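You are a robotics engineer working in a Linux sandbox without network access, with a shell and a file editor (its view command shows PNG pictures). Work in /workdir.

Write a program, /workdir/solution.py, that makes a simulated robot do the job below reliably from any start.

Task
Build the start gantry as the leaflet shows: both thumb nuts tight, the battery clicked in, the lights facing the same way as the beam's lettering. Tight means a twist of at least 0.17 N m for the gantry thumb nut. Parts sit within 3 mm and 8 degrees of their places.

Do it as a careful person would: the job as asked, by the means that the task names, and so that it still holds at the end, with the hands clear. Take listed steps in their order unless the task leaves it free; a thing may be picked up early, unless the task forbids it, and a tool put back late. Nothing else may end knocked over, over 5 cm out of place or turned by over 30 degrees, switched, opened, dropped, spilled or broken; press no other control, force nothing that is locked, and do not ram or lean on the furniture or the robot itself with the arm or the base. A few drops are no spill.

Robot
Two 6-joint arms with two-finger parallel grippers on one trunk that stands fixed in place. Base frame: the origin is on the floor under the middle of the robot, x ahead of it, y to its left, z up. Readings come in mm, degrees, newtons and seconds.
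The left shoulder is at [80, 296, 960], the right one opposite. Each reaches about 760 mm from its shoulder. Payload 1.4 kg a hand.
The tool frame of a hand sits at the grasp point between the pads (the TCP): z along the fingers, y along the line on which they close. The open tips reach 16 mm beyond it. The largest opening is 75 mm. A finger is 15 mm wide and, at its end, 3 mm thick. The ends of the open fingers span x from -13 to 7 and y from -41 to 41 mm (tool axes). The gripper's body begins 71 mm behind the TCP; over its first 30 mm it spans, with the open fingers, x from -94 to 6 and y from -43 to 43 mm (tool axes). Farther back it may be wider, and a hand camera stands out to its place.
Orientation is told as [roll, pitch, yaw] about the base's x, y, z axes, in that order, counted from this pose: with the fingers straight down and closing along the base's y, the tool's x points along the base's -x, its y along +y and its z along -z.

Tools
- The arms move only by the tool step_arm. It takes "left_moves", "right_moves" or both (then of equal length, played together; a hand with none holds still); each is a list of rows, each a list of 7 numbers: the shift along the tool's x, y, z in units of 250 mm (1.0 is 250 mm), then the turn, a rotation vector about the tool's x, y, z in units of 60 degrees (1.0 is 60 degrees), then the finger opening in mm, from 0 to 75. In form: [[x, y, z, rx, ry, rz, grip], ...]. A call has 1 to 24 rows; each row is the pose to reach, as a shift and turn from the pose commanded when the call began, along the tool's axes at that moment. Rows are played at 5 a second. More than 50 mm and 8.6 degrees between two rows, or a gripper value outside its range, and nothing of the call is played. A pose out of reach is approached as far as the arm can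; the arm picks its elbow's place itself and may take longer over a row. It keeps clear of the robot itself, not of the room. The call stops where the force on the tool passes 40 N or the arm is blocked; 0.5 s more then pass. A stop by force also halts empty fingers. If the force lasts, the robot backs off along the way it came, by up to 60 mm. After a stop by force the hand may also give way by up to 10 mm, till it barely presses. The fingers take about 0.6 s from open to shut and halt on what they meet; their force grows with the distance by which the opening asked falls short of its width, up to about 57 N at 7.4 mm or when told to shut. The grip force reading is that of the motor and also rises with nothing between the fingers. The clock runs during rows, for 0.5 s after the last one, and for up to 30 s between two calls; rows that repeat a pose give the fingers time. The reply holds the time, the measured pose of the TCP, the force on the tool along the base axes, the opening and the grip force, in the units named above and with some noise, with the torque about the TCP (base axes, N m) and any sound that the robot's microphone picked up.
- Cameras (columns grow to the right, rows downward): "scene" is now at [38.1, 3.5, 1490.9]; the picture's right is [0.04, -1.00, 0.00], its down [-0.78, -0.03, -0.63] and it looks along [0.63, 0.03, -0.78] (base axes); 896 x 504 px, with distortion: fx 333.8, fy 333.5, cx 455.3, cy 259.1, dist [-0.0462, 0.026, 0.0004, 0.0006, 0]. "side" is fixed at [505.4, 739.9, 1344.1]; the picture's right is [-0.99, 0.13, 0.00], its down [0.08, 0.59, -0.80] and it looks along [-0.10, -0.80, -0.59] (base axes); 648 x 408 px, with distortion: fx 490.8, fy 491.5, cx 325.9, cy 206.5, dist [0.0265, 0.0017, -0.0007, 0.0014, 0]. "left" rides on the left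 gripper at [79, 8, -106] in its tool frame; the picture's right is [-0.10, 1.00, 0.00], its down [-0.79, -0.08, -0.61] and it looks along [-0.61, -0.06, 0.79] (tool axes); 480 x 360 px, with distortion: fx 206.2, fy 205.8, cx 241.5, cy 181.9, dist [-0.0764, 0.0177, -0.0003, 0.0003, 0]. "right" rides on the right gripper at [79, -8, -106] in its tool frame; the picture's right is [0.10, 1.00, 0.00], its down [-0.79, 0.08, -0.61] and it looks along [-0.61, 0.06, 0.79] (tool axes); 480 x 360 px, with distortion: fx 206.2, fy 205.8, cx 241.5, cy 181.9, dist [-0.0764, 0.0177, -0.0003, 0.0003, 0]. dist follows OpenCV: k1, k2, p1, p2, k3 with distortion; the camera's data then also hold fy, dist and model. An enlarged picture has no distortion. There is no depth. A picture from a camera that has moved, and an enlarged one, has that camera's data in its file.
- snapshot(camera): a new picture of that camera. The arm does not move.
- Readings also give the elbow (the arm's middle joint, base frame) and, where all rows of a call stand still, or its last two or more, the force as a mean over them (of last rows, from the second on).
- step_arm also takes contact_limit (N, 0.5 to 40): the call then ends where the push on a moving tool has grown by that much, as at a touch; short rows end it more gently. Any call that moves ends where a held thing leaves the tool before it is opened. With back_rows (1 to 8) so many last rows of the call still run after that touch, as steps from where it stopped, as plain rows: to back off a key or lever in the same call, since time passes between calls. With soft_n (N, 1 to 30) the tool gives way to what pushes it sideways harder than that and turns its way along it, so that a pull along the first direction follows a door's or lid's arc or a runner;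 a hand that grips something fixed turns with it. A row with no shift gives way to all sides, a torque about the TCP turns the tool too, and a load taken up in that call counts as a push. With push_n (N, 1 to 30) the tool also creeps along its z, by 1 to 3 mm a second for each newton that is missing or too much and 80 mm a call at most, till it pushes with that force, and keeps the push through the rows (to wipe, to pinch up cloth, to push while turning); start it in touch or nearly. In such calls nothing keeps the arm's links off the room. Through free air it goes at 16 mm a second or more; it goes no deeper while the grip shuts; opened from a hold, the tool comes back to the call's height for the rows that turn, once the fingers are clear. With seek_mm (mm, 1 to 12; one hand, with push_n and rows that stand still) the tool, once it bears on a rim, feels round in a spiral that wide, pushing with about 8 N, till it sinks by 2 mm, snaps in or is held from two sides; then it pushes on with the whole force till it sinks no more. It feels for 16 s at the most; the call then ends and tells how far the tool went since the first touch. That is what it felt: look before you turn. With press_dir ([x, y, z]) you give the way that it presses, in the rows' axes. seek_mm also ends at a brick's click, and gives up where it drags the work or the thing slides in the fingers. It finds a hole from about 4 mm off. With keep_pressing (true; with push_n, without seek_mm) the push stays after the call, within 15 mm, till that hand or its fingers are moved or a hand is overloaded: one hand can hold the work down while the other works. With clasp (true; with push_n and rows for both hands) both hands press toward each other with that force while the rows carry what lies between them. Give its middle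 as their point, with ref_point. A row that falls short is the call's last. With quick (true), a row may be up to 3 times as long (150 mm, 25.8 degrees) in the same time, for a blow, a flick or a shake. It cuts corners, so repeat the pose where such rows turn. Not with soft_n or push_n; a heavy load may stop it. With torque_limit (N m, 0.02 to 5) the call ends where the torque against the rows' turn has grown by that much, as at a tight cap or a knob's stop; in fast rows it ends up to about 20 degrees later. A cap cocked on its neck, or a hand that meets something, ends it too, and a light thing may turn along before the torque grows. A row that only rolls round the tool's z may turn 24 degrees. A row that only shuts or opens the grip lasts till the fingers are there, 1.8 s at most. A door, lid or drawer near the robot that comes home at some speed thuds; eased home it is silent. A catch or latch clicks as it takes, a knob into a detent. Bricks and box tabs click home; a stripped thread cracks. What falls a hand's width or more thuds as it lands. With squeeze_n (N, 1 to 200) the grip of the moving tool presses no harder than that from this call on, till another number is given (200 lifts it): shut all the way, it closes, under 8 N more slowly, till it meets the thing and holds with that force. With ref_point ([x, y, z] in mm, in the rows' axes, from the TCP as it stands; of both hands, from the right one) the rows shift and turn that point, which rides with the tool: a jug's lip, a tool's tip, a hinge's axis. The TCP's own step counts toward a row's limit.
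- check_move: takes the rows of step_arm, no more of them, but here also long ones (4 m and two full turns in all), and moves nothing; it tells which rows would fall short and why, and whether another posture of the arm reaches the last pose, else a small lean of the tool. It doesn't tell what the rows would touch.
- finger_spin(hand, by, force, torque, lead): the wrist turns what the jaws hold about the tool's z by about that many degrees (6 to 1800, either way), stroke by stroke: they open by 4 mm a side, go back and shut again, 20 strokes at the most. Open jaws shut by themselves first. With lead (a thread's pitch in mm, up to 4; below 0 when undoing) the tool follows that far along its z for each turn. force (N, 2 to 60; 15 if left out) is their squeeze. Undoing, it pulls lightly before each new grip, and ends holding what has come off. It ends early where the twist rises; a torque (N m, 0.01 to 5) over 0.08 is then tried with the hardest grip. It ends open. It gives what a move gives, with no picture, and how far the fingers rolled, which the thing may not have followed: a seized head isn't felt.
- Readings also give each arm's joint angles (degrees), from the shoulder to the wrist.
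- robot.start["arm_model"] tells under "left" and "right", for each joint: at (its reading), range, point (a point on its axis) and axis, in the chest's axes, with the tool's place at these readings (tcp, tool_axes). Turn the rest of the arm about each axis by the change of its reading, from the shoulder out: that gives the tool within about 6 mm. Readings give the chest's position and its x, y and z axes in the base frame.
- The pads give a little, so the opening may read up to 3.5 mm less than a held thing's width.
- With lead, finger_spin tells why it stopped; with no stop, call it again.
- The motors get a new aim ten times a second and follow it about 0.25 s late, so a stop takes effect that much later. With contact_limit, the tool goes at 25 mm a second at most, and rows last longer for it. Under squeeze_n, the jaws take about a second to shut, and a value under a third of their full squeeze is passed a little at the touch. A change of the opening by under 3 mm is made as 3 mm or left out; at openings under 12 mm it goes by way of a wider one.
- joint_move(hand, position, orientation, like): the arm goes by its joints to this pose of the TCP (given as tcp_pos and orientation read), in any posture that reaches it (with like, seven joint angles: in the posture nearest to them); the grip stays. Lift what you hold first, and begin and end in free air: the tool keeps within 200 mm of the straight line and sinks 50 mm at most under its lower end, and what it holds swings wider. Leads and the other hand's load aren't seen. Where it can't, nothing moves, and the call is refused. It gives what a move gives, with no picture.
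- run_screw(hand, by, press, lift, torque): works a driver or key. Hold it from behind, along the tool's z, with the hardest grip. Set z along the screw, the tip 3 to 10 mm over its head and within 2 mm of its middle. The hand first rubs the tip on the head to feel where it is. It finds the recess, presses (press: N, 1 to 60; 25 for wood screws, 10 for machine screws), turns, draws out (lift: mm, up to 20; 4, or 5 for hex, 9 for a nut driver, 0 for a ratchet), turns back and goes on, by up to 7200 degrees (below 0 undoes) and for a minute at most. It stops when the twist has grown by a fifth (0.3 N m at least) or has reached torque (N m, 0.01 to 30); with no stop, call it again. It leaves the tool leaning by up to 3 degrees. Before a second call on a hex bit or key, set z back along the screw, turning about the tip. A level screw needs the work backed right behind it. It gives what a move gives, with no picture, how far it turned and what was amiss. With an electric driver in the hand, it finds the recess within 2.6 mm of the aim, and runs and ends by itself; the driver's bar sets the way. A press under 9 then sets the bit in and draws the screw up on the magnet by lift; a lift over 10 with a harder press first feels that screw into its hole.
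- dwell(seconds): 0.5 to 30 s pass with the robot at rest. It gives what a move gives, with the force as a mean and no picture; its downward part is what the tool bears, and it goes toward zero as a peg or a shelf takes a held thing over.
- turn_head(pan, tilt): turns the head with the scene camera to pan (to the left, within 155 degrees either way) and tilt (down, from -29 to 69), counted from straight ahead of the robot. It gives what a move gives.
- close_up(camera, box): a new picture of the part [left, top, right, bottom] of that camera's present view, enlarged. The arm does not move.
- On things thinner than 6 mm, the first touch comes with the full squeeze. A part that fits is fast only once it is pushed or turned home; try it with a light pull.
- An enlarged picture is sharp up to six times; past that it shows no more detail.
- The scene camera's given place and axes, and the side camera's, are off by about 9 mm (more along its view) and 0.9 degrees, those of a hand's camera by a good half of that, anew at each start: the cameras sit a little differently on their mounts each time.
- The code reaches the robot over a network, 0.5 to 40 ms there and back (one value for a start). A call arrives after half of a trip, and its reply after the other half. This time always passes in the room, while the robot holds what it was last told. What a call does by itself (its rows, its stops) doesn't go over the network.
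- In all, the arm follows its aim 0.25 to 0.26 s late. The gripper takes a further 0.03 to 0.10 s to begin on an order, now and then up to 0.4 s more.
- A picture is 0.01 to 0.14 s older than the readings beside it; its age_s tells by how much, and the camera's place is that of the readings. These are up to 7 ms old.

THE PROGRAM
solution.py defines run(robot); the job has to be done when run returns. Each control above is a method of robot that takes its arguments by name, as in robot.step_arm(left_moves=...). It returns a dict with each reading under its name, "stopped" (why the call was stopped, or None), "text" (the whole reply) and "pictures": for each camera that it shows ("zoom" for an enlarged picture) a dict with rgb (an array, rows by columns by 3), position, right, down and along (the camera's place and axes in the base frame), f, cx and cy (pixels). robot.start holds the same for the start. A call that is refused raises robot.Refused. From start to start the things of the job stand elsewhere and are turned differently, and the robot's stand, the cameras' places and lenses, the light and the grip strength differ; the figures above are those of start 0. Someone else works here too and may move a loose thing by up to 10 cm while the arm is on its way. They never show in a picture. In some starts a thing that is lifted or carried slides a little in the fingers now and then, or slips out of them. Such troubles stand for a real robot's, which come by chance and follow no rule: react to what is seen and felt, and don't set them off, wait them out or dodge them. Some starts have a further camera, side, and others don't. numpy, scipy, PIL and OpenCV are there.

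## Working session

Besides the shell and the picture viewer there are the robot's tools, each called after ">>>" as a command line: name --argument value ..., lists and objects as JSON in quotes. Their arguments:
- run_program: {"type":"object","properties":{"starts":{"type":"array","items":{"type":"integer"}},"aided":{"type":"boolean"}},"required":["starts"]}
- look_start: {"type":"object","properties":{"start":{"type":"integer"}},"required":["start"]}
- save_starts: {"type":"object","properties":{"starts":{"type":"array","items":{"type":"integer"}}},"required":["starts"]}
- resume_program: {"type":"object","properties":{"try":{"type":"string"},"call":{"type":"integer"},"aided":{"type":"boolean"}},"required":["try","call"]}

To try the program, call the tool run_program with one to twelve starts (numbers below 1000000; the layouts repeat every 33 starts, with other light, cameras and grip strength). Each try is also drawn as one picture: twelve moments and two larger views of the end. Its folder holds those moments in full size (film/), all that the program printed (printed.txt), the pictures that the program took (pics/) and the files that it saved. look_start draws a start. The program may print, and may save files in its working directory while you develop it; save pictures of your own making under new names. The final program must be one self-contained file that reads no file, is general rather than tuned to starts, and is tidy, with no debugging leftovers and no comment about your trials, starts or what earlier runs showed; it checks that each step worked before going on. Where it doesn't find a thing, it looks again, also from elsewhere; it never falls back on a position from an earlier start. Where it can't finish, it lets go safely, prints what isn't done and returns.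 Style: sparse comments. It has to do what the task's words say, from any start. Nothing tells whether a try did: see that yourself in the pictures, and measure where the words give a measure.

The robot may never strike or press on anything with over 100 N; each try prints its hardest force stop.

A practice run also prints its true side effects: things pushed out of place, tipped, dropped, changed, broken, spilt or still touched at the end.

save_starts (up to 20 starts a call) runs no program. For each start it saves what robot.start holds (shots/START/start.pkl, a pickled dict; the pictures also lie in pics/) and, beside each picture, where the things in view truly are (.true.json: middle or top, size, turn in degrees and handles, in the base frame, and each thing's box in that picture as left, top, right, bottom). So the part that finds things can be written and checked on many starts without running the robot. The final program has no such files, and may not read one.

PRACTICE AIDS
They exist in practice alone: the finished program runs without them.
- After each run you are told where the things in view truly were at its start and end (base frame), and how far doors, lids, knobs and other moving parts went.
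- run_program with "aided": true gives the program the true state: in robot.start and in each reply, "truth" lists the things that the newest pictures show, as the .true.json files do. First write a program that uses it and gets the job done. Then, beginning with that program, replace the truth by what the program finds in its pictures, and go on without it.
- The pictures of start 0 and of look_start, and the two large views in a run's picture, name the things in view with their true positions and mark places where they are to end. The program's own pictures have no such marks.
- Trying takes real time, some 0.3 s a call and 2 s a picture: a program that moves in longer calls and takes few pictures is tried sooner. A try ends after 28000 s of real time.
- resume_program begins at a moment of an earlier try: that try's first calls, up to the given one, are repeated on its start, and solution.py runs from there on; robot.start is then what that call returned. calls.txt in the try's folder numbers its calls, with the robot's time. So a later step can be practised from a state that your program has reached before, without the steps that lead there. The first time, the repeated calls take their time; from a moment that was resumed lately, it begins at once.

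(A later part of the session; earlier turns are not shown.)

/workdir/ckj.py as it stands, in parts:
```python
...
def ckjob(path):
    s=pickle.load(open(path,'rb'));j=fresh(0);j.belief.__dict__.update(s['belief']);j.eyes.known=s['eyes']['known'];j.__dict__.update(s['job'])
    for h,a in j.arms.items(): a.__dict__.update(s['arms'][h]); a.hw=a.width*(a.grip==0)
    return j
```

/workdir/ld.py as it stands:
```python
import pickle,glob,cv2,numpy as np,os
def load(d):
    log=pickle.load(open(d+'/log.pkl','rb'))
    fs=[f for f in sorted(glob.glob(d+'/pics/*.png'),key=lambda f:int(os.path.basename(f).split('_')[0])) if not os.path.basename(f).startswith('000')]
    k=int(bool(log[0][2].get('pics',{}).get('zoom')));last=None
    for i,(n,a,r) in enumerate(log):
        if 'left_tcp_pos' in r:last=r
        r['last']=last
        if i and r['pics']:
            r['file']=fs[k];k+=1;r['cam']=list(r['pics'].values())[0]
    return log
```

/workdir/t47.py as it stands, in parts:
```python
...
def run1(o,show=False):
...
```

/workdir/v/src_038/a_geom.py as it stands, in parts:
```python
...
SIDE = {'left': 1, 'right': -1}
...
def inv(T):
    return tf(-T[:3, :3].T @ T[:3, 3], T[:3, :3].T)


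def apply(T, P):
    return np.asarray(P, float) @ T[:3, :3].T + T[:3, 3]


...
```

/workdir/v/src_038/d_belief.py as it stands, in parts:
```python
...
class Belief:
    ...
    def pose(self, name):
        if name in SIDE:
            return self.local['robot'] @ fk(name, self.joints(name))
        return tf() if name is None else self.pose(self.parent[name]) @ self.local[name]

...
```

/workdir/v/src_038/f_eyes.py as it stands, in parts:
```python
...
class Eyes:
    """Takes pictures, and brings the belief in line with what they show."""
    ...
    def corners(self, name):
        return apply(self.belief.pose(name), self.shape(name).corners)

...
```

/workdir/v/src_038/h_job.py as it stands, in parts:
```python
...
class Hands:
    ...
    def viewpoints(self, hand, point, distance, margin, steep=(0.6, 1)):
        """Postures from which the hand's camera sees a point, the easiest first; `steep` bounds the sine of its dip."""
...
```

View /workdir/v/m.png

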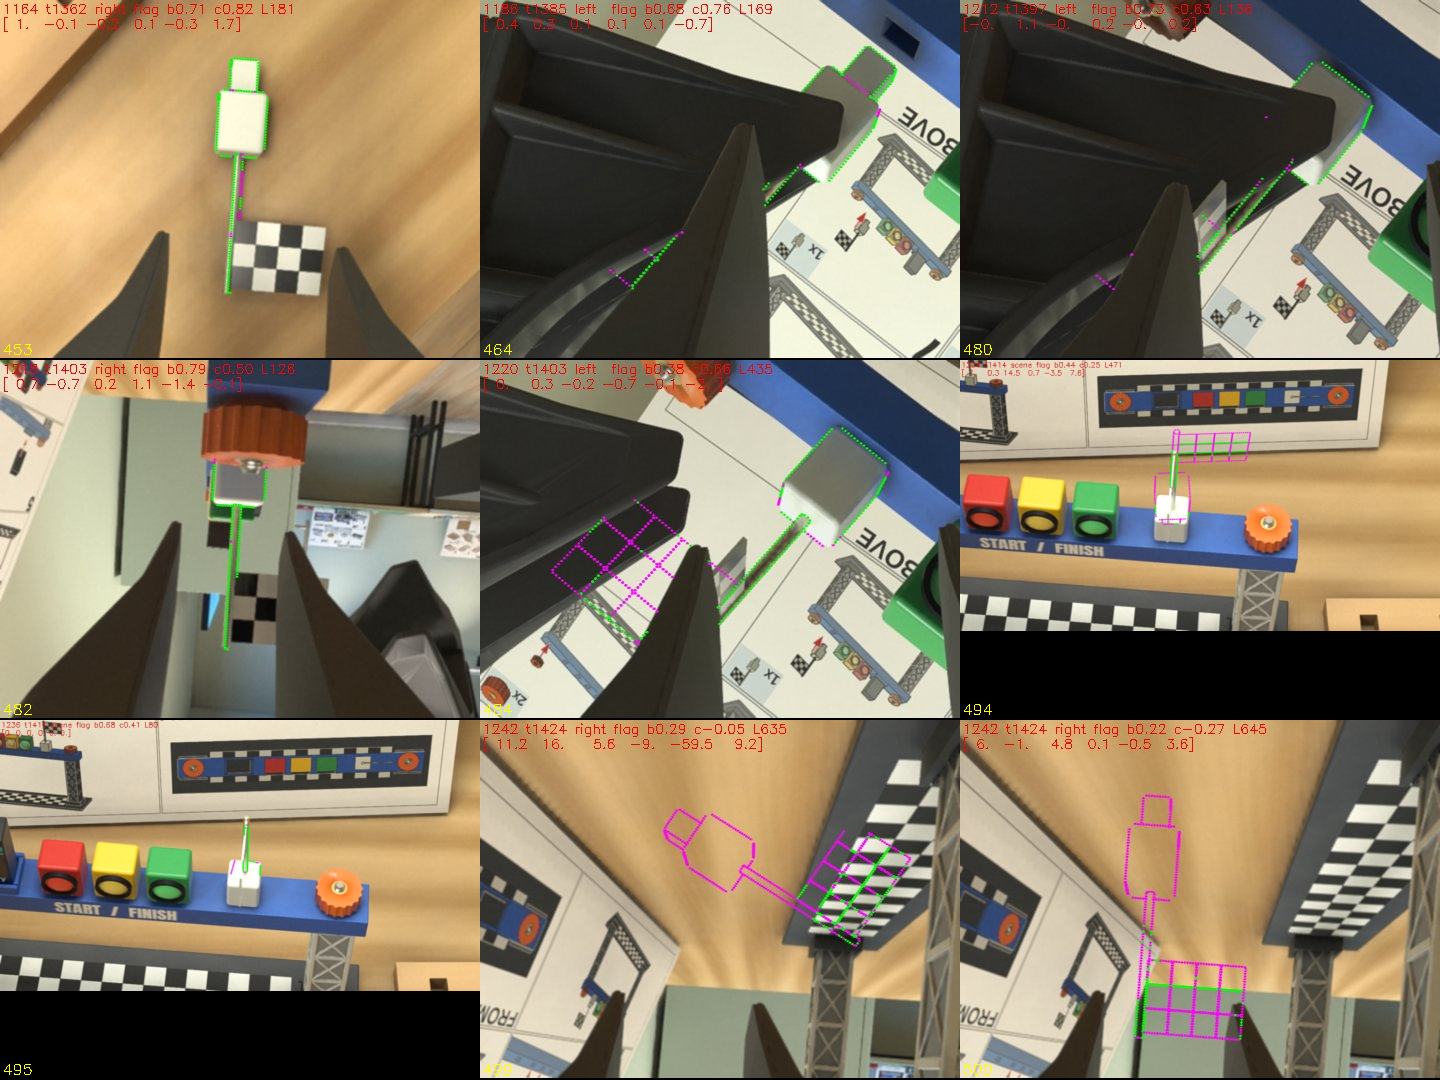

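```bash
cd /workdir && cat t61.py; cat t47.py; cat t64.py; cat t65.py; grep -n "def flag_shape" -A22 src/b_shapes.py; ls runs/038_start196 | grep ck; ./lg.sh 038 196 a | grep flag | head -20
```

```text
"""t61.py RUN_startS NAME CK STEP: dump identify/measure calls of NAME from a checkpoint for a step"""
import sys,pickle,copy,os,numpy as np
import replay
d,part,ck,step=sys.argv[1:5]
out=[]
def hook(g):
    os.makedirs(f'/tmp/rp_{d}',exist_ok=True)
    E=g['Eyes']; pic=E.picture
    def picture(s,*a,**k):
        v=pic(s,*a,**k); v.rec=s.robot.log[-1][2]; v.wood0=v.wood; return v
    E.picture=picture
    for fn in ('measure','identify'):
        def wrap(f,fn=fn):
            def w(s,views,name,*a,**k):
                if name.startswith(part):
                    vs=views if fn=='measure' else [views]
                    out.append(dict(fn=fn,name=name,a=copy.deepcopy(a),k=copy.deepcopy(k),n=len(s.robot.log),k0=getattr(s,'k',0)+1,belief=copy.deepcopy(s.belief.__dict__),known=list(s.known),
                        width={h:x.width for h,x in s.arms.items()},views=[(v.camera,v.rec['file'],v.rec['pics']['zoom'],v.wood0) for v in vs]))
                return f(s,views,name,*a,**k)
            return w
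        setattr(E,fn,wrap(getattr(E,fn)))
    E.trace=lambda s,*a: setattr(s,'k',getattr(s,'k',0)+1)
    g['checkpoint']=lambda *a:None
def work(j):
    for s in step.split(','):
        j.persist(getattr(j,s)) if hasattr(j,s) else j.persist(j.step,s)
try: replay.rp_from('runs/'+d,int(ck),work,hook)
except Exception as e: print('exc',repr(e))
pickle.dump(out,open(f'v/set_{d}_{part}{ck}.pkl','wb'));print(d,len(out))
"""t47.py setfile..: re-evaluates dumped measure/identify calls with the current src"""
from dev import *
import types
things=all_things()
SC=np.array([1,1,1,RAD,RAD,RAD])
def run1(o,show=False):
    b=Belief();b.__dict__.update(copy.deepcopy(o['belief']))
    e=Eyes.__new__(Eyes);e.belief=b;e.things=things;e.known=list(o['known']);e.phantoms=[];e.surprise=0;e.lens_votes=collections.Counter()
    e.arms={h:types.SimpleNamespace(width=w,q=b.joints(h)) for h,w in o['width'].items()}
    vs=[]
    for cam,f,p,wood in o['views']:
        v=View(dict(p,rgb=cv2.imread(f)[...,::-1].copy()),b.pose(cam),wood);v.camera=cam;vs.append(v)
    got=[];e.trace=lambda views,name,best,bl,*a:got.append((best,bl))
    T0=b.pose(o['name'])if o['name'] in b.local else None
    r=getattr(e,o['fn'])(vs if o['fn']=='measure' else vs[0],o['name'],*o['a'],**o['k'])
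    if not got: return None
    f,bl=got[-1]
    off=gap(f.pose@nearest_twin(things[o['name']],f.pose,T0),T0)/SC if T0 is not None else 0*SC
    return f,off,r if o['fn']=='measure' else 'id',vs[0],bl
if __name__=='__main__':
  for s in sys.argv[1:]:
    s,_,lim=s.partition(':');print(s)
    for o in pickle.load(open(f'v/set_{s}.pkl','rb'))[:int(lim or 99)]:
        x=run1(o)
        if x: f,off,r,v,_=x;print(f"f{o['k0']:03d} {v.camera[:5]} b{f.backed:.2f} c{f.coloured:.2f} L{f.length:.0f} {off.round(1)} {r}")
import pickle,sys,numpy as np
A,B=(pickle.load(open(f,'rb')) for f in sys.argv[1:3])
for X in A,B:
    F=[r for r in X if r[2]=='flag']
    print(len(F),sum(not r[7] for r in F),np.mean([r[4] for r in F]),np.percentile([r[5] for r in F],[2,10,50,90]).round(2))
for a,b in zip(A,B):
    if a[2]=='flag' and (a[7]!=b[7] or abs(a[4]-b[4])>.08): print(a[:2],a[3],a[7],b[7],f'b{a[4]:.2f} {b[4]:.2f} c{a[5]:.2f} {b[5]:.2f}',a[8].round(1),b[8].round(1))
"""t65.py OUT GLOB: results of all dumped calls with the current src"""
from t47 import *
import glob
from multiprocessing import Pool
def one(f):
    rows=[]
    for o in pickle.load(open(f,'rb')):
        x=run1(o)
        if not x: continue
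        fit_,off,r,v,bl=x
        (c,),a=match(v,things[o['name']].shape,fit_.pose,blockers=bl,surround=False)
        rows.append((f[6:-4],o['k0'],o['name'],v.camera[:5],fit_.backed,fit_.coloured,fit_.length,r,off,c/(a+10)))
    return rows
rows=sum(Pool(2).map(one,sorted(glob.glob(sys.argv[2]))),[])
pickle.dump(rows,open(sys.argv[1],'wb'))
M=[r for r in rows if r[7]!='id']
print(len(M),'False',sum(not r[7] for r in M),'backed',np.percentile([r[4] for r in M],[1,5,25,50]),'col',np.percentile([r[5] for r in M],[1,5,25,50]),'inner',np.percentile([r[9] for r in M],[1,5,25,50]))
for r in rows:
    if not r[7] or (r[7]=='id' and (r[4]<.63 or r[5]<.15)): print(r[0],r[1],r[3],r[7],f'b{r[4]:.2f} c{r[5]:.2f} in{r[9]:.2f} L{r[6]:.0f}',r[8].round(1))
224:def flag_shape():
225-    s = Shape(1.0, 2.0)
226-    p = D('peg', 5.0)
227-    s.box(-p, p, -p, p, 0, PEG, PALE, radius=D('pegr', 0.5))
228-    s.box(-D('fw', 9), D('fw', 9), -D('fw', 9), D('fw', 9), D('f0', PEG), D('f1', 34.0), PALE, radius=D('fr', 1.5))
229-    s.prism(ring(D('poler', 1.5), 8), D('f1', 34.0), D('pole1', 88), ANY)
230-    x0, x1, z0, z1 = D('cx0', 1.2), D('cx1', 37.3), D('cz0', 59), D('cz1', 86)
231-    s.box(x0, x1, -0.4, 0.4, z0, z1, PALE, edges=False)
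232-    for F, sign in ((FRONT, 1), (BACK, -1)):
233-        for i, j in itertools.product(range(4), range(3)):
234-            a, b = sorted(sign * (x0 + (x1 - x0) * k / 4) for k in (i, i + 1))
235-            cell = rectangle(a, b, z0 + (z1 - z0) * j / 3, z0 + (z1 - z0) * (j + 1) / 3)
236-            s.mark(cell, 0.4, ANY, F)
237-            s.mark(cell, 0.4, GLOSSY if (i + j) % 2 else PALE, F, edges=False)
238-    return s.done()
239-
240-
241-def hand_shape(width):
242-    """The fingers at this opening and the gripper's body, in the tool's frame."""
243-    s = Shape(1.0, 4.0)
244-    stations = ((-62, -80, 1, 25), (-45, D('b3', -56.2), D('i3', 2.4), D('t3', 21.7)), (D('z2', -11.1), D('b2', -29.7), D('i2', 1.0), D('t2', 7.55)),
245-                (D('z1', 2.4), D('b1', -16.9), D('i1', 0.12), D('t1', 5.15)), (16, D('b0', -4.65), D('i0', 0.13), D('t0', 2.7)))
246-    for side in (1, -1):
ck0000_get_ready.pkl
ck0051_make_room.pkl
ck0089_steptower1.pkl
ck0176_steptower2.pkl
ck0264_stepbeam.pkl
ck0327_stepnut1.pkl
ck0540_stepnut2.pkl
ck0736_stepbattery.pkl
ck0899_stepredlight.pkl
ck0974_stepgreenlight.pkl
ck1066_stepyellowlight.pkl
ck1156_stepflag.pkl
ck1219_stand_down.pkl
ck1223_stepbattery.pkl
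ck1225_stepredlight.pkl
ck1227_stepgreenlight.pkl
ck1229_stepyellowlight.pkl
ck1231_stepflag.pkl
ck1552_stand_down.pkl
f005_rack.jpg
 f007 13 t8 scene flag b0.7 c0.6 L182 [0. 0. 0. 0. 0. 0.] id
 1348 [1158] == flag: right cost 2.6 tilt 30 stop None
 f453 1164 t1362 right flag b0.7 c0.8 L181 [1. -0.1 -0.2 0.1 -0.3 1.7] id
 f454 1164 t1362 right flag b0.7 c0.8 L183 [0.7 -0.2 0.4 1. -0.5 0.5]
 f455 1167 t1365 right flag b0.6 c0.7 L193 [0.4 -0.6 -0.2 0.4 0.1 -0.2]
 f456 1169 t1367 right flag b0.6 c0.6 L180 [-0.4 -0.3 -1. -0.2 1. -0.1]
 f457 1173 t1371 right flag b0.7 c0.8 L151 [-0.2 0. -1.4 1.1 1.4 -0.3]
 f458 1177 t1379 right flag b0.7 c0.5 L160 [-0. -1.8 -0.2 -2.4 0.2 -0. ]
 f462 1184 t1385 right flag b0.7 c0.5 L155 [0. -0.8 -0.1 -0.9 0. 0. ]
 f464 1186 t1385 left flag b0.6 c0.7 L169 [0.4 0.3 0.1 0.1 0.1 -0.7]
 f466 1193 t1390 right flag b0.6 c0.5 L131 [-0.1 -0.1 0.1 0. 0.1 0.2]
 f468 1195 t1390 left flag b0.6 c0.7 L167 [0.2 -0.4 0.2 0.2 0.1 -0.5]
 f470 1200 t1394 right flag b0.6 c0.5 L132 [0. -0.1 -0. 0. 0. -0. ]
 f472 1202 t1394 left flag b0.6 c0.7 L167 [0.2 -0. 0.1 0.1 0. -0.3]
 f474 1205 t1395 right flag b0.8 c0.2 L88 [-0.2 0. 0. 0. 0.2 -0. ]
 f476 1207 t1395 left flag b0.6 c0.7 L139 [0.2 0.2 -0. 0.5 -0.1 -0.1]
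 f478 1210 t1397 right flag b0.7 c-0.1 L85 [-0.1 -0.3 0.4 0. 0.2 -0. ]
 f480 1212 t1397 left flag b0.7 c0.6 L136 [-0. 1.1 -0. 0.2 -0. 0.2]
 f482 1218 t1403 right flag b0.7 c0.5 L126 [0.7 -0.7 0.2 1.1 -1.4 -0.1]
 f484 1220 t1403 left flag b0.3 c0.6 L435 [0. 0.3 -0.2 -0.7 -0.1 -2. ]
```

```bash
cd /workdir && cat src/c_vision.py
```

```text
# ---------------------------------------------------------------- pictures

def soft(x):
    return 1 / (1 + np.exp(-np.clip(x, -20, 20)))


class View:
    """An undistorted picture with its camera; `pose` has the picture's right, down and along as its axes."""

    def __init__(self, picture, pose, wood):
        self.pose, self.f = pose, picture['f']
        self.middle = np.array([picture['cx'], picture['cy']])
        image = cv2.GaussianBlur(picture['rgb'].astype(np.float32) + 5, (0, 0), 0.7)
        self.size = np.array(image.shape[1::-1])
        some = image[::4, ::4].reshape(-1, 3)
        u, v = np.log(some[:, 0] / some[:, 1]), np.log(some[:, 2] / some[:, 1])
        woody = (u > 0.07) & (u < 0.4) & (v < -0.3) & (v > -0.62) & (some[:, 1] > 90)
        self.wood = np.median(some[woody], axis=0) if woody.mean() > 0.2 else np.asarray(wood)
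        self.image = image * (np.array([200, 162, 106]) / self.wood).astype(np.float32)
        self.tone = np.sqrt(self.image)
        self.maps = {}

    def colour(self, kind):
        """How much each pixel looks like that colour, from 0 to 1."""
        if kind not in self.maps:
            r, g, b = cv2.split(self.image)
            u, v, light = np.log(r / g), np.log(b / g), np.maximum(r, g)
            plain = soft((0.36 - (u - v)) / 0.04) * soft((0.3 - np.hypot(u, v + 0.08)) / 0.04)
            self.maps[kind] = {
                ANY: lambda: np.full_like(r, 0.5),
                RED: lambda: soft((u - 0.4) / 0.04) * soft((v + 0.58 * u) / 0.05),
                ORANGE: lambda: soft((u - 0.42) / 0.03) * soft((-0.58 * u - v) / 0.05) * soft((v + 1.1 + u) / 0.1),
                YELLOW: lambda: soft((0.5 - u) / 0.04) * soft((u + 0.08) / 0.03)
                * soft((-0.5 - 1.2 * abs(u) - v) / 0.06),
                GREEN: lambda: soft((-0.18 - u) / 0.04) * soft((-0.24 - v) / 0.04),
                TEAL: lambda: soft((-0.4 - u) / 0.07) * soft((v + 0.28) / 0.05) * soft((0.12 - v) / 0.05),
                BLUE: lambda: soft((v - 0.16) / 0.04) * soft((v - u - 0.25) / 0.05),
                GREY: lambda: plain * soft((light - 62) / 8),
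                DULL: lambda: np.maximum(self.colour(GREY), soft((0.56 - (u - v)) / 0.03) * soft((u + 0.2) / 0.04)
                                         * soft((light - 36) / 6) * soft((140 - light) / 10)),
                WHITE: lambda: soft((0.46 - (u - v)) / 0.04) * soft((u + 0.2) / 0.04) * soft((light - 105) / 12),
                PALE: lambda: np.maximum(self.colour(WHITE), soft((0.58 - (u - v)) / 0.02) * soft((u + 0.2) / 0.04)
                                         * soft((light - 62) / 8) * soft((150 - light) / 10)),
                DARK: lambda: soft((62 - light) / 7 + plain * 8) * soft((0.65 - np.hypot(u, v)) / 0.08),
                GLOSSY: lambda: np.maximum(soft((78 - light) / 8) * soft((0.75 - np.hypot(u, v)) / 0.08), 0.75 * plain),
                SHADE: lambda: soft((0.62 * cv2.blur(light, (41, 41)) - light) / 8),
                CHEQUER: lambda: 2 * np.minimum(*(self.blurred(soft(x / 10) * soft((60 - r + b) / 6), 6)
                                                  for x in (b - 150, 90 - light))),
                WOOD: lambda: soft((u - v - 0.42) / 0.04) * soft((0.42 - u) / 0.03) * soft((u - 0.05) / 0.03)
                * soft((v + 0.88) / 0.05) * soft((light - 60) / 8),
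            }[kind]().astype(np.float32)
        return self.maps[kind]

    def blurred(self, image, mm):
        """Blurs by so many millimetres on the table."""
        side = int(1.6 * mm * self.f / (self.pose[2, 3] - TABLE)) | 1
        for _ in range(3):
            image = cv2.blur(image, (side, side))
        return image

    def project(self, points):
        c = (np.atleast_2d(points) - self.pose[:3, 3]) @ self.pose[:3, :3]
        depth = np.maximum(c[:, 2], 1.0)
        return c[:, :2] / depth[:, None] * self.f + self.middle, depth

    def holds(self, uv, margin=2):
        u, v = uv[..., 0], uv[..., 1]
        return (u > margin) & (v > margin) & (u < self.size[0] - 1 - margin) & (v < self.size[1] - 1 - margin)

    def ray(self, uv):
        return unit(lifted((np.atleast_2d(uv) - self.middle) / self.f, 1) @ self.pose[:3, :3].T)

    def on_plane(self, uv, z):
        d = self.ray(uv)
        return self.pose[:3, 3] + d * ((z - self.pose[2, 3]) / d[:, 2:])

    def hidden(self, points, blockers):
        out = np.zeros(len(points), bool)
        for shape, T in blockers:
            back = inv(T)
            out |= shape.hides(apply(back, points), apply(back, self.pose[:3, 3]))
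        return out


def sample(image, uv):
    return cv2.remap(image, uv.astype(np.float32), None, cv2.INTER_LINEAR, borderMode=cv2.BORDER_REPLICATE)


def model_edges(view, shape, T, blockers):
    """The model's edge samples in sight, with their places, the ways across them and how they are seen."""
    E, eye = shape.edges, apply(inv(T), view.pose[:3, 3])
    sight = unit(eye - E[:, :3])
    f1, f2 = (sight * E[:, 6:9]).sum(1), (sight * E[:, 9:12]).sum(1)
    painted = (E[:, 6:9] * E[:, 9:12]).sum(1) > 0.999
    outline, flatter = (f1 - shape.gloss) * (f2 - shape.gloss) < 0, np.minimum(f1, f2)
    mirrored = ~painted & (flatter > shape.gloss) & (flatter < 3.2 * shape.gloss)
    keep = outline | mirrored | ((E[:, 16] > 0) & (flatter > 0.12 + 2.4 * shape.gloss))
    E, sight, border = E[keep], sight[keep], (outline | painted)[keep]
    index = np.nonzero(keep)[0]  #D
    across = np.cross(E[:, 3:6], sight)
    slant = np.linalg.norm(across, axis=1)
    across = unit(across) * np.sign((across * E[:, 12:15]).sum(1))[:, None]
    P = E[:, :3] + E[:, 15:16] * np.where(border[:, None], across, unit(E[:, 12:15]))
    W = apply(T, P)
    keep = view.holds(view.project(W)[0], 3) & (slant > 0.2)
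    keep[keep] = ~shape.hides(P[keep] + 0.3 * sight[keep], eye)
    keep[keep] = ~view.hidden(W[keep], blockers)
    global INDEX; INDEX = index[keep]  #D
    return (a[keep] for a in (E, P, across, border, slant))


def probes(view, shape, T, blockers=(), every=1):
    """Pixel, area and colour of the skin samples in sight; with an area below 0, of those round the outline."""
    S, eye = shape.skin[::every], apply(inv(T), view.pose[:3, 3])
    facing = (unit(eye - S[:, :3]) * S[:, 3:6]).sum(1)
    keep = (facing > 0.05) & (S[:, 7] != ANY)
    keep[keep] = ~shape.hides(S[keep, :3], eye)
    E, P, across, border, slant = (a[::2] for a in model_edges(view, shape, T, ()))
    P = P + 0.9 * shape.grain * across
    outside = border & (E[:, 17] != ANY)
    P = 2 * P - eye
    outside[outside] = ~shape.hides(P[outside], eye)
    W = apply(T, np.vstack([S[keep, :3], P[outside]]))
    area = np.r_[(S[:, 6] * facing)[keep] * every, -3 * shape.grain * (E[:, 18] * slant)[outside]]
    seen = ~view.hidden(W, blockers)
    return view.project(W[seen])[0], area[seen], np.r_[S[keep, 7], E[outside, 17]][seen].astype(int)


def match(view, shape, T, shifts=np.zeros((1, 2)), blockers=(), every=1, surround=True):
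    """For each shift in pixels: the area that has its expected colour, less the area that has not."""
    uv, area, kind = probes(view, shape, T, blockers, every)
    area = area if surround else area.clip(0)
    score = np.zeros(len(shifts))
    for k in np.unique(kind):
        at, own = uv[kind == k][None] + shifts[:, None], area[kind == k]
        score += ((2 * sample(view.colour(k), at) - (own > 0)) * view.holds(at)) @ own
    return score, np.maximum(area, 0) @ view.holds(uv) + 1e-6


def seen_edges(view, shape, T, blockers, span):
    """The model's edge samples in sight, each with the picture's edges found within `span` mm across it."""
    E, P, across, border, slant = model_edges(view, shape, T, blockers)
    if len(E) < 6:
        return None
    W, across = apply(T, P), across @ T[:3, :3].T
    uv, depth = view.project(W)
    along = view.project(W + 0.1 * E[:, 3:6] @ T[:3, :3].T)[0] - uv
    normal = unit(np.c_[along[:, 1], -along[:, 0]])
    normal *= np.sign(((view.project(W + 0.1 * across)[0] - uv) * normal).sum(1))[:, None]
    scale = view.f / depth
    half = int(max(4, span * np.median(scale) + 3))
    steps = np.arange(-half, half + 1.0)
    at = uv[:, None] + steps[None, :, None] * normal[:, None]
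    along = unit(along)[:, None]
    tone = sum(sample(view.tone, at + k * along) for k in (-1.2, 0, 1.2)) / 3
    slope = np.linalg.norm(tone[:, 2:] - tone[:, :-2], axis=2) * view.holds(at[:, 1:-1], 1)
    before, here, after = slope[:, :-2], slope[:, 1:-1], slope[:, 2:]
    strength = np.where((here > before) & (here >= after), here ** 2 / (here ** 2 + 0.9 ** 2), 0)
    offset = steps[2:-2] + 0.5 * (before - after) / np.minimum(before - 2 * here + after, -1e-6) * (strength > 0)
    kind = E[:, 17].astype(int)
    for k in np.unique(kind[kind != ANY]):
        rows = kind == k
        like = sample(view.colour(k), at[rows])
        inner, outer = like[:, :-4], like[:, 4:]
        strength[rows] *= (0.1 + 0.9 * inner) * np.where(border[rows, None], 1 - 0.7 * outer, 0.2 + 0.8 * outer)
    best = np.argsort(-strength, axis=1)[:, :6]
    global LAST; LAST = INDEX, (P - E[:, :3]) / np.maximum(E[:, 15:16], 1e-9)  #D
    length = E[:, 18] * slant
    if (kind == TEAL).any():  # glare washes the battery's stripes out
        length *= 1 - 0.95 * (kind == TEAL) * sample(view.colour(WHITE), uv[None])[0]
    return dict(P=P, uv=uv, normal=normal, scale=scale, length=length, line=E[:, 19].astype(int),
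                weight=np.minimum(length * scale / 6, 1),
                offset=np.take_along_axis(offset, best, 1), strength=np.take_along_axis(strength, best, 1))


def edge_terms(view, e, T, width):
    """Residuals in mm, their derivatives by a nudge of T, their weights, and how well each sample is backed."""
    W = apply(T, e['P'])
    uv = view.project(W)[0]
    miss = e['offset'] - ((uv - e['uv']) * e['normal']).sum(1)[:, None]
    sigma = np.maximum(width * e['scale'], 0.7)[:, None]
    share = e['strength'] * np.exp(-0.5 * (miss / sigma) ** 2)
    total = share.sum(1)
    residual = (share * miss).sum(1) / (total + 1e-9) / e['scale']
    slope = np.c_[e['normal'], -((uv - view.middle) * e['normal']).sum(1) / view.f] @ view.pose[:3, :3].T
    J = np.c_[slope, np.cross(W - T[:3, 3], slope)]
    backing = total / (total + 0.1)
    noise = 0.25 ** 2 + (0.8 / e['scale']) ** 2 + 0.3 * width ** 2
    return residual, J, e['weight'] * backing / noise, backing


def normal_equations(found, T, width):
    """The information and the pull on T, and how well each sample is backed.

    All edges may seem a little too far out or in, and each line a little on its own; that much says nothing."""
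    M, backings = np.zeros((8, 8)), []
    for view, e in found:
        residual, J, weight, backing = edge_terms(view, e, T, width)
        A = np.c_[J, np.hypot(0.35 / e['scale'], 0.08), residual]
        own = np.hypot(0.15 / e['scale'], 0.06)
        sums = np.array([np.bincount(e['line'], weight * own * column) for column in (*A.T, own)])
        M += (A.T * weight) @ A - sums[:8] / (1 + sums[8]) @ sums[:8].T
        backings.append(backing)
    M -= np.outer(M[6], M[6]) / (1 + M[6, 6])
    return M[:6, :6], M[:6, 7], np.concatenate(backings)


Fit = collections.namedtuple('Fit', 'score pose information backed length coloured')


def fit(views, shape, T, prior, blockers=(), width=1.6, expected=None):
    """Moves T till the shape's edges lie on the pictures', starting `width` mm wide; `prior` is an information."""
    expected = T if expected is None else expected
    for width in np.geomspace(width, shape.rough, max(2, round(math.log2(2 * width / shape.rough)))):
        found = [(v, seen_edges(v, shape, T, blockers, 2.5 * width)) for v in views]
        found = [(v, e) for v, e in found if e is not None]
        if not found:
            return Fit(-1e3, T, np.zeros((6, 6)), 0.0, 0.0, 0.0)
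        for _ in range(5):
            H, pull, backing = normal_equations(found, T, width)
            T = nudged(T, np.linalg.solve(H + prior, pull + prior @ gap(expected, T)))
    length = np.concatenate([e['length'] for _, e in found])
    (colour,), area = match(views[0], shape, T, blockers=blockers)
    off = gap(T, expected)
    return Fit(length @ (backing - 0.5) + colour / 12 - off @ prior @ off, T, H, np.average(backing, weights=length),
               length.sum(), max(colour / (area + 10), -1))


def slide(view, shape, T, span, blockers=(), level=False):
    """Shifts T across the view, or over the table, to where its colours match best."""
    for reach, n in ((span, 8), (span / 6, 3)):
        centre = apply(T, shape.centre)
        a, b = (EX, EY) if level else view.pose[:3, :2].T
        grid = np.array([i * a + j * b for i in range(-n, n + 1) for j in range(-n, n + 1)]) * reach / n
        score, _ = match(view, shape, T, view.project(centre + grid)[0] - view.project(centre)[0], blockers)
        T = tf(grid[np.argmax(score - 0.2 * np.linalg.norm(grid, axis=1))]) @ T
    return T


def track(views, shape, T, cov, spread, blockers, start=None):
    """The best fit of a shape that is expected at T, with that covariance and `spread` mm of doubt in its outline."""
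    cov = 3 * cov + variance(0.3, 0.15)
    prior, random = np.linalg.inv(cov), np.random.default_rng(0)
    best = max((fit(views, shape, T if start is None else start, prior, blockers, width, T)
                for width in (0.5, np.clip(1.5 * spread, 1.1, 2.4))), key=lambda f: f.score)
    if best.length < 25:
        return best
    for k in range(int(np.clip(2 * spread, 1, 24))):
        if best.backed > (0.8 if spread > 6 else 0.7) and (k or spread < 1.6):
            break
        guess = nudged(best.pose if k % 2 else T, 0.5 * random.multivariate_normal(np.zeros(6), cov) * (k > 0))
        guess = slide(views[0], shape, guess, 4 + 3 * spread, blockers)
        best = max(best, fit(views, shape, guess, prior, blockers, 2.4, T), key=lambda f: f.score)
    off = gap(best.pose, T)
    if off @ prior @ off > 5:
        freer = fit(views, shape, best.pose, prior / 12, blockers, 1.6, T)
        best = freer if freer.backed > best.backed + 0.025 else best
    return best


def resting(shape, R, xy):
    """The pose of a shape that lies on the table, turned by R, with its middle over xy."""
    low = (shape.corners @ R.T)[:, 2].min()
    return tf(np.r_[np.asarray(xy)[:2] - (R @ shape.centre)[:2], TABLE - low], R)


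def guesses(view, shape, rests, heart, point, span, blockers, keep):
    """The resting poses whose colours match best, with the shape's `heart` about in line with a point."""
    found = []
    every = max(1, len(shape.skin) // 600) | 1
    grid = np.array([(i, j, 0) for i in range(-6, 7) for j in range(-6, 7)]) * span / 6
    step = min(20, 550 / np.linalg.norm(shape.corners - heart, axis=1).max())
    for R, period in rests:
        centre = view.on_plane(view.project(point)[0], apply(resting(shape, R, (0, 0)), heart)[2])[0]
        shifts = view.project(centre + grid)[0] - view.project(centre)[0]
        for yaw in np.linspace(0, period * RAD, math.ceil(period / step), endpoint=False):
            T = tf(centre, rz(yaw) @ R) @ tf(-heart)
            score, _ = match(view, shape, T, shifts, blockers, every)
            found.append((score.max(), tf(grid[score.argmax()]) @ T))
    found.sort(key=lambda f: -f[0])
    best = []
    for _, T in found:
        if len(best) < keep and all(np.linalg.norm(gap(T, B)[3:]) > 25 * RAD for B in best):
            best.append(T)
    return best
```

```bash
cd /workdir && export OMP_NUM_THREADS=1 && cat replay.py | head -60; (python3 t61.py 038_start196 flag 1156 flag; python3 t61.py 038_start196 flag 0 get_ready; python3 t61.py 038_start196 flag 1231 flag ) 2>&1 | tail; ls v/set_*flag* | head -40
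```

```text
"""Replays a run's logged replies against its own solution.py (or the current one): rp(dir, hook)"""
import pickle,glob,os,sys,cv2,numpy as np,tempfile
from ld import load
class End(BaseException): pass
class Replay:
    class Refused(Exception): pass
    def __init__(s,d,upto=None):
        s.d=os.path.abspath(d);s.l=load(s.d);s.i=0;s.upto=upto or len(s.l)-1
        s.start=dict(s.l[0][2]);s.start['pictures']={c:dict(p,rgb=cv2.imread(f'{s.d}/pics/000_{c}.png')[...,::-1].copy()) for c,p in s.start['pics'].items() if c!='zoom'}
    def __getattr__(s,n):
        def f(**k):
            s.i+=1
            if s.i>s.upto or s.l[s.i][0]!=n: raise End(f'{s.i} {n}')
            r=dict(s.l[s.i][2]);r.pop('last',0)
            if 'refused' in r: raise s.Refused(r['refused'])
            r['pictures']={c:dict(p,file=r['file'],rgb=cv2.imread(r['file'])[...,::-1].copy()) for c,p in r['pics'].items()}
            return r
        return f
def rp(d,hook=None,upto=None,code=None):
    r=Replay(d,upto);g={'__name__':'x'};src=open(code or d+'/solution.py').read();exec(compile(src,'solution.py','exec'),g)
    g['Log'].save=lambda s:None
    for c in ('Hands',):
        init=g[c].__init__
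        def keep(s,*a,init=init): g['J']=s;init(s,*a)
        g[c].__init__=keep
    if hook: hook(g)
    here=os.getcwd();os.makedirs('/workdir/v/rp',exist_ok=True);os.chdir('/workdir/v/rp');[os.remove(f) for f in glob.glob('*')]
    try: g['run'](r)
    except End as e: print('replay ended at',e)
    finally: os.chdir(here)
    return g
def rp_from(d,ck,fn,hook=None,upto=None,code=None):
    """replays from a checkpoint; fn(builder) does the work"""
    r=Replay(d,upto);g={'__name__':'x'};exec(compile(open(code or d+'/solution.py').read(),'solution.py','exec'),g)
    g['Log'].save=lambda s:None
    if hook: hook(g)
    ck=os.path.abspath(glob.glob(f'{d}/ck{ck:04d}_*')[0]);here=os.getcwd();os.makedirs('/workdir/v/rp',exist_ok=True);os.chdir('/workdir/v/rp');[os.remove(f) for f in glob.glob('*')]
    log,j=g['resumed'](r,ck);r.i=log.before;g['J']=j
    try: fn(j)
    except End as e: print('replay ended at',e)
    finally: os.chdir(here)
    return g
Trying again: the flag does not lie as expected.
Trying again: the flag does not lie as expected.
Trying again: the flag does not lie as expected.
Trying again: the flag does not lie as expected.
Trying again: the flag does not lie as expected.
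Trying again: the flag does not lie as expected.
Trying again: the flag does not lie as expected.
Trying again: the flag does not lie as expected.
exc Trouble(Changed('the flag does not lie as expected'))
038_start196 181
v/set_037_start138_flag53.pkl
v/set_038_start196_flag0.pkl
v/set_038_start196_flag1156.pkl
v/set_038_start196_flag1231.pkl
```

```bash
cd /workdir && export OMP_NUM_THREADS=1 && cat > t72.py <<'EOF'
"""t72.py SET k: all candidates of one identify call"""
from t47 import *
import t47
o=[o for o in pickle.load(open(f'v/set_{sys.argv[1]}.pkl','rb')) if o['fn']=='identify'][int(sys.argv[2])]
ex=Eyes.examine
def examine(s,view,name,T,span,bl):
    f=ex(s,view,name,T,span,bl)
    print('start x',T[:3,0].round(2),'z',T[:3,2].round(2),'->',f'score {f.score:.1f} b{f.backed:.2f} c{f.coloured:.2f} L{f.length:.0f}',f.pose[:3,3].round(1),f.pose[:3,2].round(2));return f
Eyes.examine=examine
x=run1(o);print(x[0].score,x[0].pose.round(2),x[3].camera)
EOF
python3 t72.py 038_start196_flag1156 0; python3 t72.py 038_start196_flag0 0
```

```text
start x [-0.84 -0.55  0.  ] z [-0.55  0.84  0.  ] -> score -77.3 b0.30 c0.48 L648 [ 362.8 -289.4  745.9] [-0.55  0.83 -0.03]
start x [ 0. -0.  1.] z [-0.62  0.78  0.  ] -> score 79.8 b0.71 c0.83 L182 [ 362.2 -287.7  748.9] [-0.66  0.75 -0.  ]
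start x [0.28 0.96 0.  ] z [-0.96  0.28  0.  ] -> score -159.1 b0.20 c0.30 L649 [ 368.1 -278.2  749.3] [-0.96  0.27  0.  ]
start x [-0.32  0.36 -0.88] z [-0.59  0.65  0.48] -> score 40.5 b0.55 c0.74 L202 [ 361.  -286.9  745.8] [-0.56  0.69  0.45]
start x [ 0.38 -0.29 -0.88] z [ 0.7  -0.52  0.48] -> score -22.3 b0.22 c0.48 L161 [ 331.5 -257.7  744.5] [ 0.69 -0.54  0.48]
start x [0.93 0.38 0.  ] z [ 0.38 -0.93  0.  ] -> score -24.2 b0.18 c0.44 L141 [ 343.6 -258.5  749.1] [ 0.4  -0.92 -0.  ]
start x [-0.  0.  1.] z [ 0.46 -0.89  0.  ] -> score -22.1 b0.22 c0.43 L148 [ 343.6 -258.5  748.9] [ 0.42 -0.91 -0.  ]
start x [ 0.14 -0.46 -0.88] z [ 0.25 -0.84  0.48] -> score -25.1 b0.20 c0.41 L148 [ 344.  -259.8  744.2] [ 0.31 -0.82  0.48]
start x [0. 0. 1.] z [-0.64  0.77  0.  ] -> score 79.0 b0.71 c0.82 L181 [ 362.2 -287.7  748.8] [-0.66  0.75 -0.  ]
start x [-0.  0.  1.] z [-0.46  0.89 -0.  ] -> score 84.0 b0.74 c0.81 L184 [ 362.  -287.8  749.3] [-0.65  0.76  0.01]
start x [-0. -0.  1.] z [-0.56  0.83 -0.  ] -> score 79.9 b0.71 c0.82 L182 [ 362.2 -287.7  748.7] [-0.66  0.75 -0.  ]
start x [-0. -0.  1.] z [-0.75  0.66 -0.  ] -> score 79.6 b0.71 c0.82 L182 [ 362.2 -287.7  748.7] [-0.66  0.75 -0.  ]
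start x [-0. -0.  1.] z [-0.82  0.57 -0.  ] -> score 71.4 b0.68 c0.79 L182 [ 362.3 -287.6  748.8] [-0.67  0.74 -0.  ]
79.04105208937874 [[  -0.      0.75   -0.66  362.24]
 [  -0.      0.66    0.75 -287.72]
 [   1.      0.     -0.    748.79]
 [   0.      0.      0.      1.  ]] right camera
start x [-0.84 -0.55  0.  ] z [-0.55  0.84  0.  ] -> score -39.7 b0.40 c0.41 L623 [ 343.4 -278.   748.7] [-0.57  0.82  0.02]
start x [ 0. -0.  1.] z [-0.72  0.7   0.  ] -> score 90.9 b0.78 c0.68 L182 [ 341.7 -279.3  748.7] [-0.64  0.77  0.  ]
start x [-0.67  0.74  0.  ] z [0. 0. 1.] -> score 22.5 b0.46 c0.67 L129 [ 321.3 -255.9  740. ] [-0.01 -0.01  1.  ]
start x [-0.32  0.36 -0.88] z [-0.59  0.65  0.48] -> score 67.5 b0.72 c0.74 L162 [ 337.8 -274.1  744.3] [-0.59  0.65  0.48]
start x [0.03 1.   0.  ] z [-1.    0.03  0.  ] -> score -149.6 b0.23 c0.18 L637 [ 348.3 -262.9  748.9] [-1.    0.09 -0.  ]
start x [-0.  0.  1.] z [ 0.76 -0.65  0.  ] -> score -23.3 b0.28 c0.40 L201 [ 316.1 -254.1  749. ] [ 0.78 -0.62 -0.01]
start x [ 0.38 -0.29 -0.88] z [ 0.7  -0.52  0.48] -> score -38.1 b0.23 c0.50 L222 [ 316.  -254.7  744.4] [ 0.71 -0.52  0.48]
start x [ 0.8 -0.6  0. ] z [0. 0. 1.] -> score 10.6 b0.43 c0.46 L151 [ 321.1 -256.1  739.9] [ 0. -0.  1.]
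90.85702933371755 [[   0.      0.77   -0.64  341.74]
 [   0.      0.64    0.77 -279.26]
 [   1.     -0.      0.    748.72]
 [   0.      0.      0.      1.  ]] scene camera
```

```bash
cd /workdir && export OMP_NUM_THREADS=1 && cat ckj.py; grep -n "def hides" -A22 src/b_shapes.py; grep -n "lens_votes\|lens_side\|backwards" src/*.py exp/*.py t*.py | grep -v "^src/f_eyes"; cat > t73.py <<'EOF'
from ckj import *
j=ckjob('runs/038_start196/ck1231_stepflag.pkl')
for name in ('flag','red light','battery','nut 1','tower 1','beam'):
  p=j.eyes.corners(name).mean(0);print(name,p,apply(inv(j.pose(name)),p))
  for h in SIDE: print(h,len(j.viewpoints(h,p,220,25,(0.3,0.9))))
EOF
python3 t73.py
```

```text
"""ckjob(path): a kinematic Builder in the state of a checkpoint"""
import sys; _a=sys.argv; sys.argv=sys.argv[:1]
exec(open('t25.py').read().split("def short(t)")[0]); sys.argv=_a
def ckjob(path):
    s=pickle.load(open(path,'rb'));j=fresh(0);j.belief.__dict__.update(s['belief']);j.eyes.known=s['eyes']['known'];j.__dict__.update(s['job'])
    for h,a in j.arms.items(): a.__dict__.update(s['arms'][h]); a.hw=a.width*(a.grip==0)
    return j
127:    def hides(self, points, eye):
128-        """Which of the points this shape hides from the eye; both are given in its frame."""
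129-        if not len(points):
130-            return np.zeros(0, bool)
131-        height = points @ self.normals.T - self.offsets
132-        rate = (eye - points) @ self.normals.T
133-        t = -height / np.where(abs(rate) < 1e-9, 1e-9, rate)
134-        enter = np.maximum.reduceat(np.where(rate < 0, t, 0), self.firsts, axis=1)
135-        leave = np.minimum.reduceat(np.where(rate >= 0, t, 1), self.firsts, axis=1)
136-        return (np.maximum(enter, 0) < np.minimum(leave, 1)).any(1)
137-
138-
139-CUBE = np.array(list(itertools.product((-1, 1), repeat=3)), float)
140-FRONT, BACK = tf(R=rx(90 * RAD)), tf(R=rz(math.pi) @ rx(90 * RAD))
141-TABLE_DEPTH, TABLE_WIDTH = 525.0, 1045.0
142-ROD_X, ROD_TOP, PLATE, TOWER, BEAM, NUT = 125.0, 159.0, 6.8, 120.0, 16.0, 13.0
143-LIGHT_X = {'red': -30.0, 'yellow': 0.0, 'green': 30.0}
144-FLAG_X, BATTERY_X, PEG = D('flagx', 72.0), D('batx', -72.0), 12.0
145-
146-
147-def base_shape():
148-    s = Shape(2.0, 4.7)
149-    s.box(-149.7, 149.7, -34.9, 34.9, PLATE - 4.9, PLATE, DARK, radius=0.6)
src/i_build.py:215:        if self.eyes.backwards(name):
src/i_build.py:558:                if self.eyes.backwards(name):
t47.py:8:    e=Eyes.__new__(Eyes);e.belief=b;e.things=things;e.known=list(o['known']);e.phantoms=[];e.surprise=0;e.lens_votes=collections.Counter()
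t51.py:6:e=Eyes.__new__(Eyes);e.belief=b;e.things=things;e.known=list(o['known']);e.phantoms=[];e.surprise=0;e.lens_votes=collections.Counter()
t62.py:10:    e=Eyes.__new__(Eyes);e.belief=b;e.things=things;e.known=list(o['known']);e.phantoms=[];e.surprise=0;e.lens_votes=collections.Counter()
flag [415.02 -28.14 911.7 ] [ 4.81  0.   40.62]
left 0
right 0
red light [420.06  78.6  890.48] [-0.   -3.83 19.53]
left 104
right 42
battery [427.47 120.14 905.88] [ 0. -0. 23.]
left 127
right 48
nut 1 [431.65 172.14 887.1 ] [0.  0.  4.6]
left 141
right 12
tower 1 [431.28 172.04 806.5 ] [ 0.  0. 60.]
left 0
right 0
beam [426.16 105.77 884.1 ] [-57.6   0.   17.2]
left 59
right 44
```

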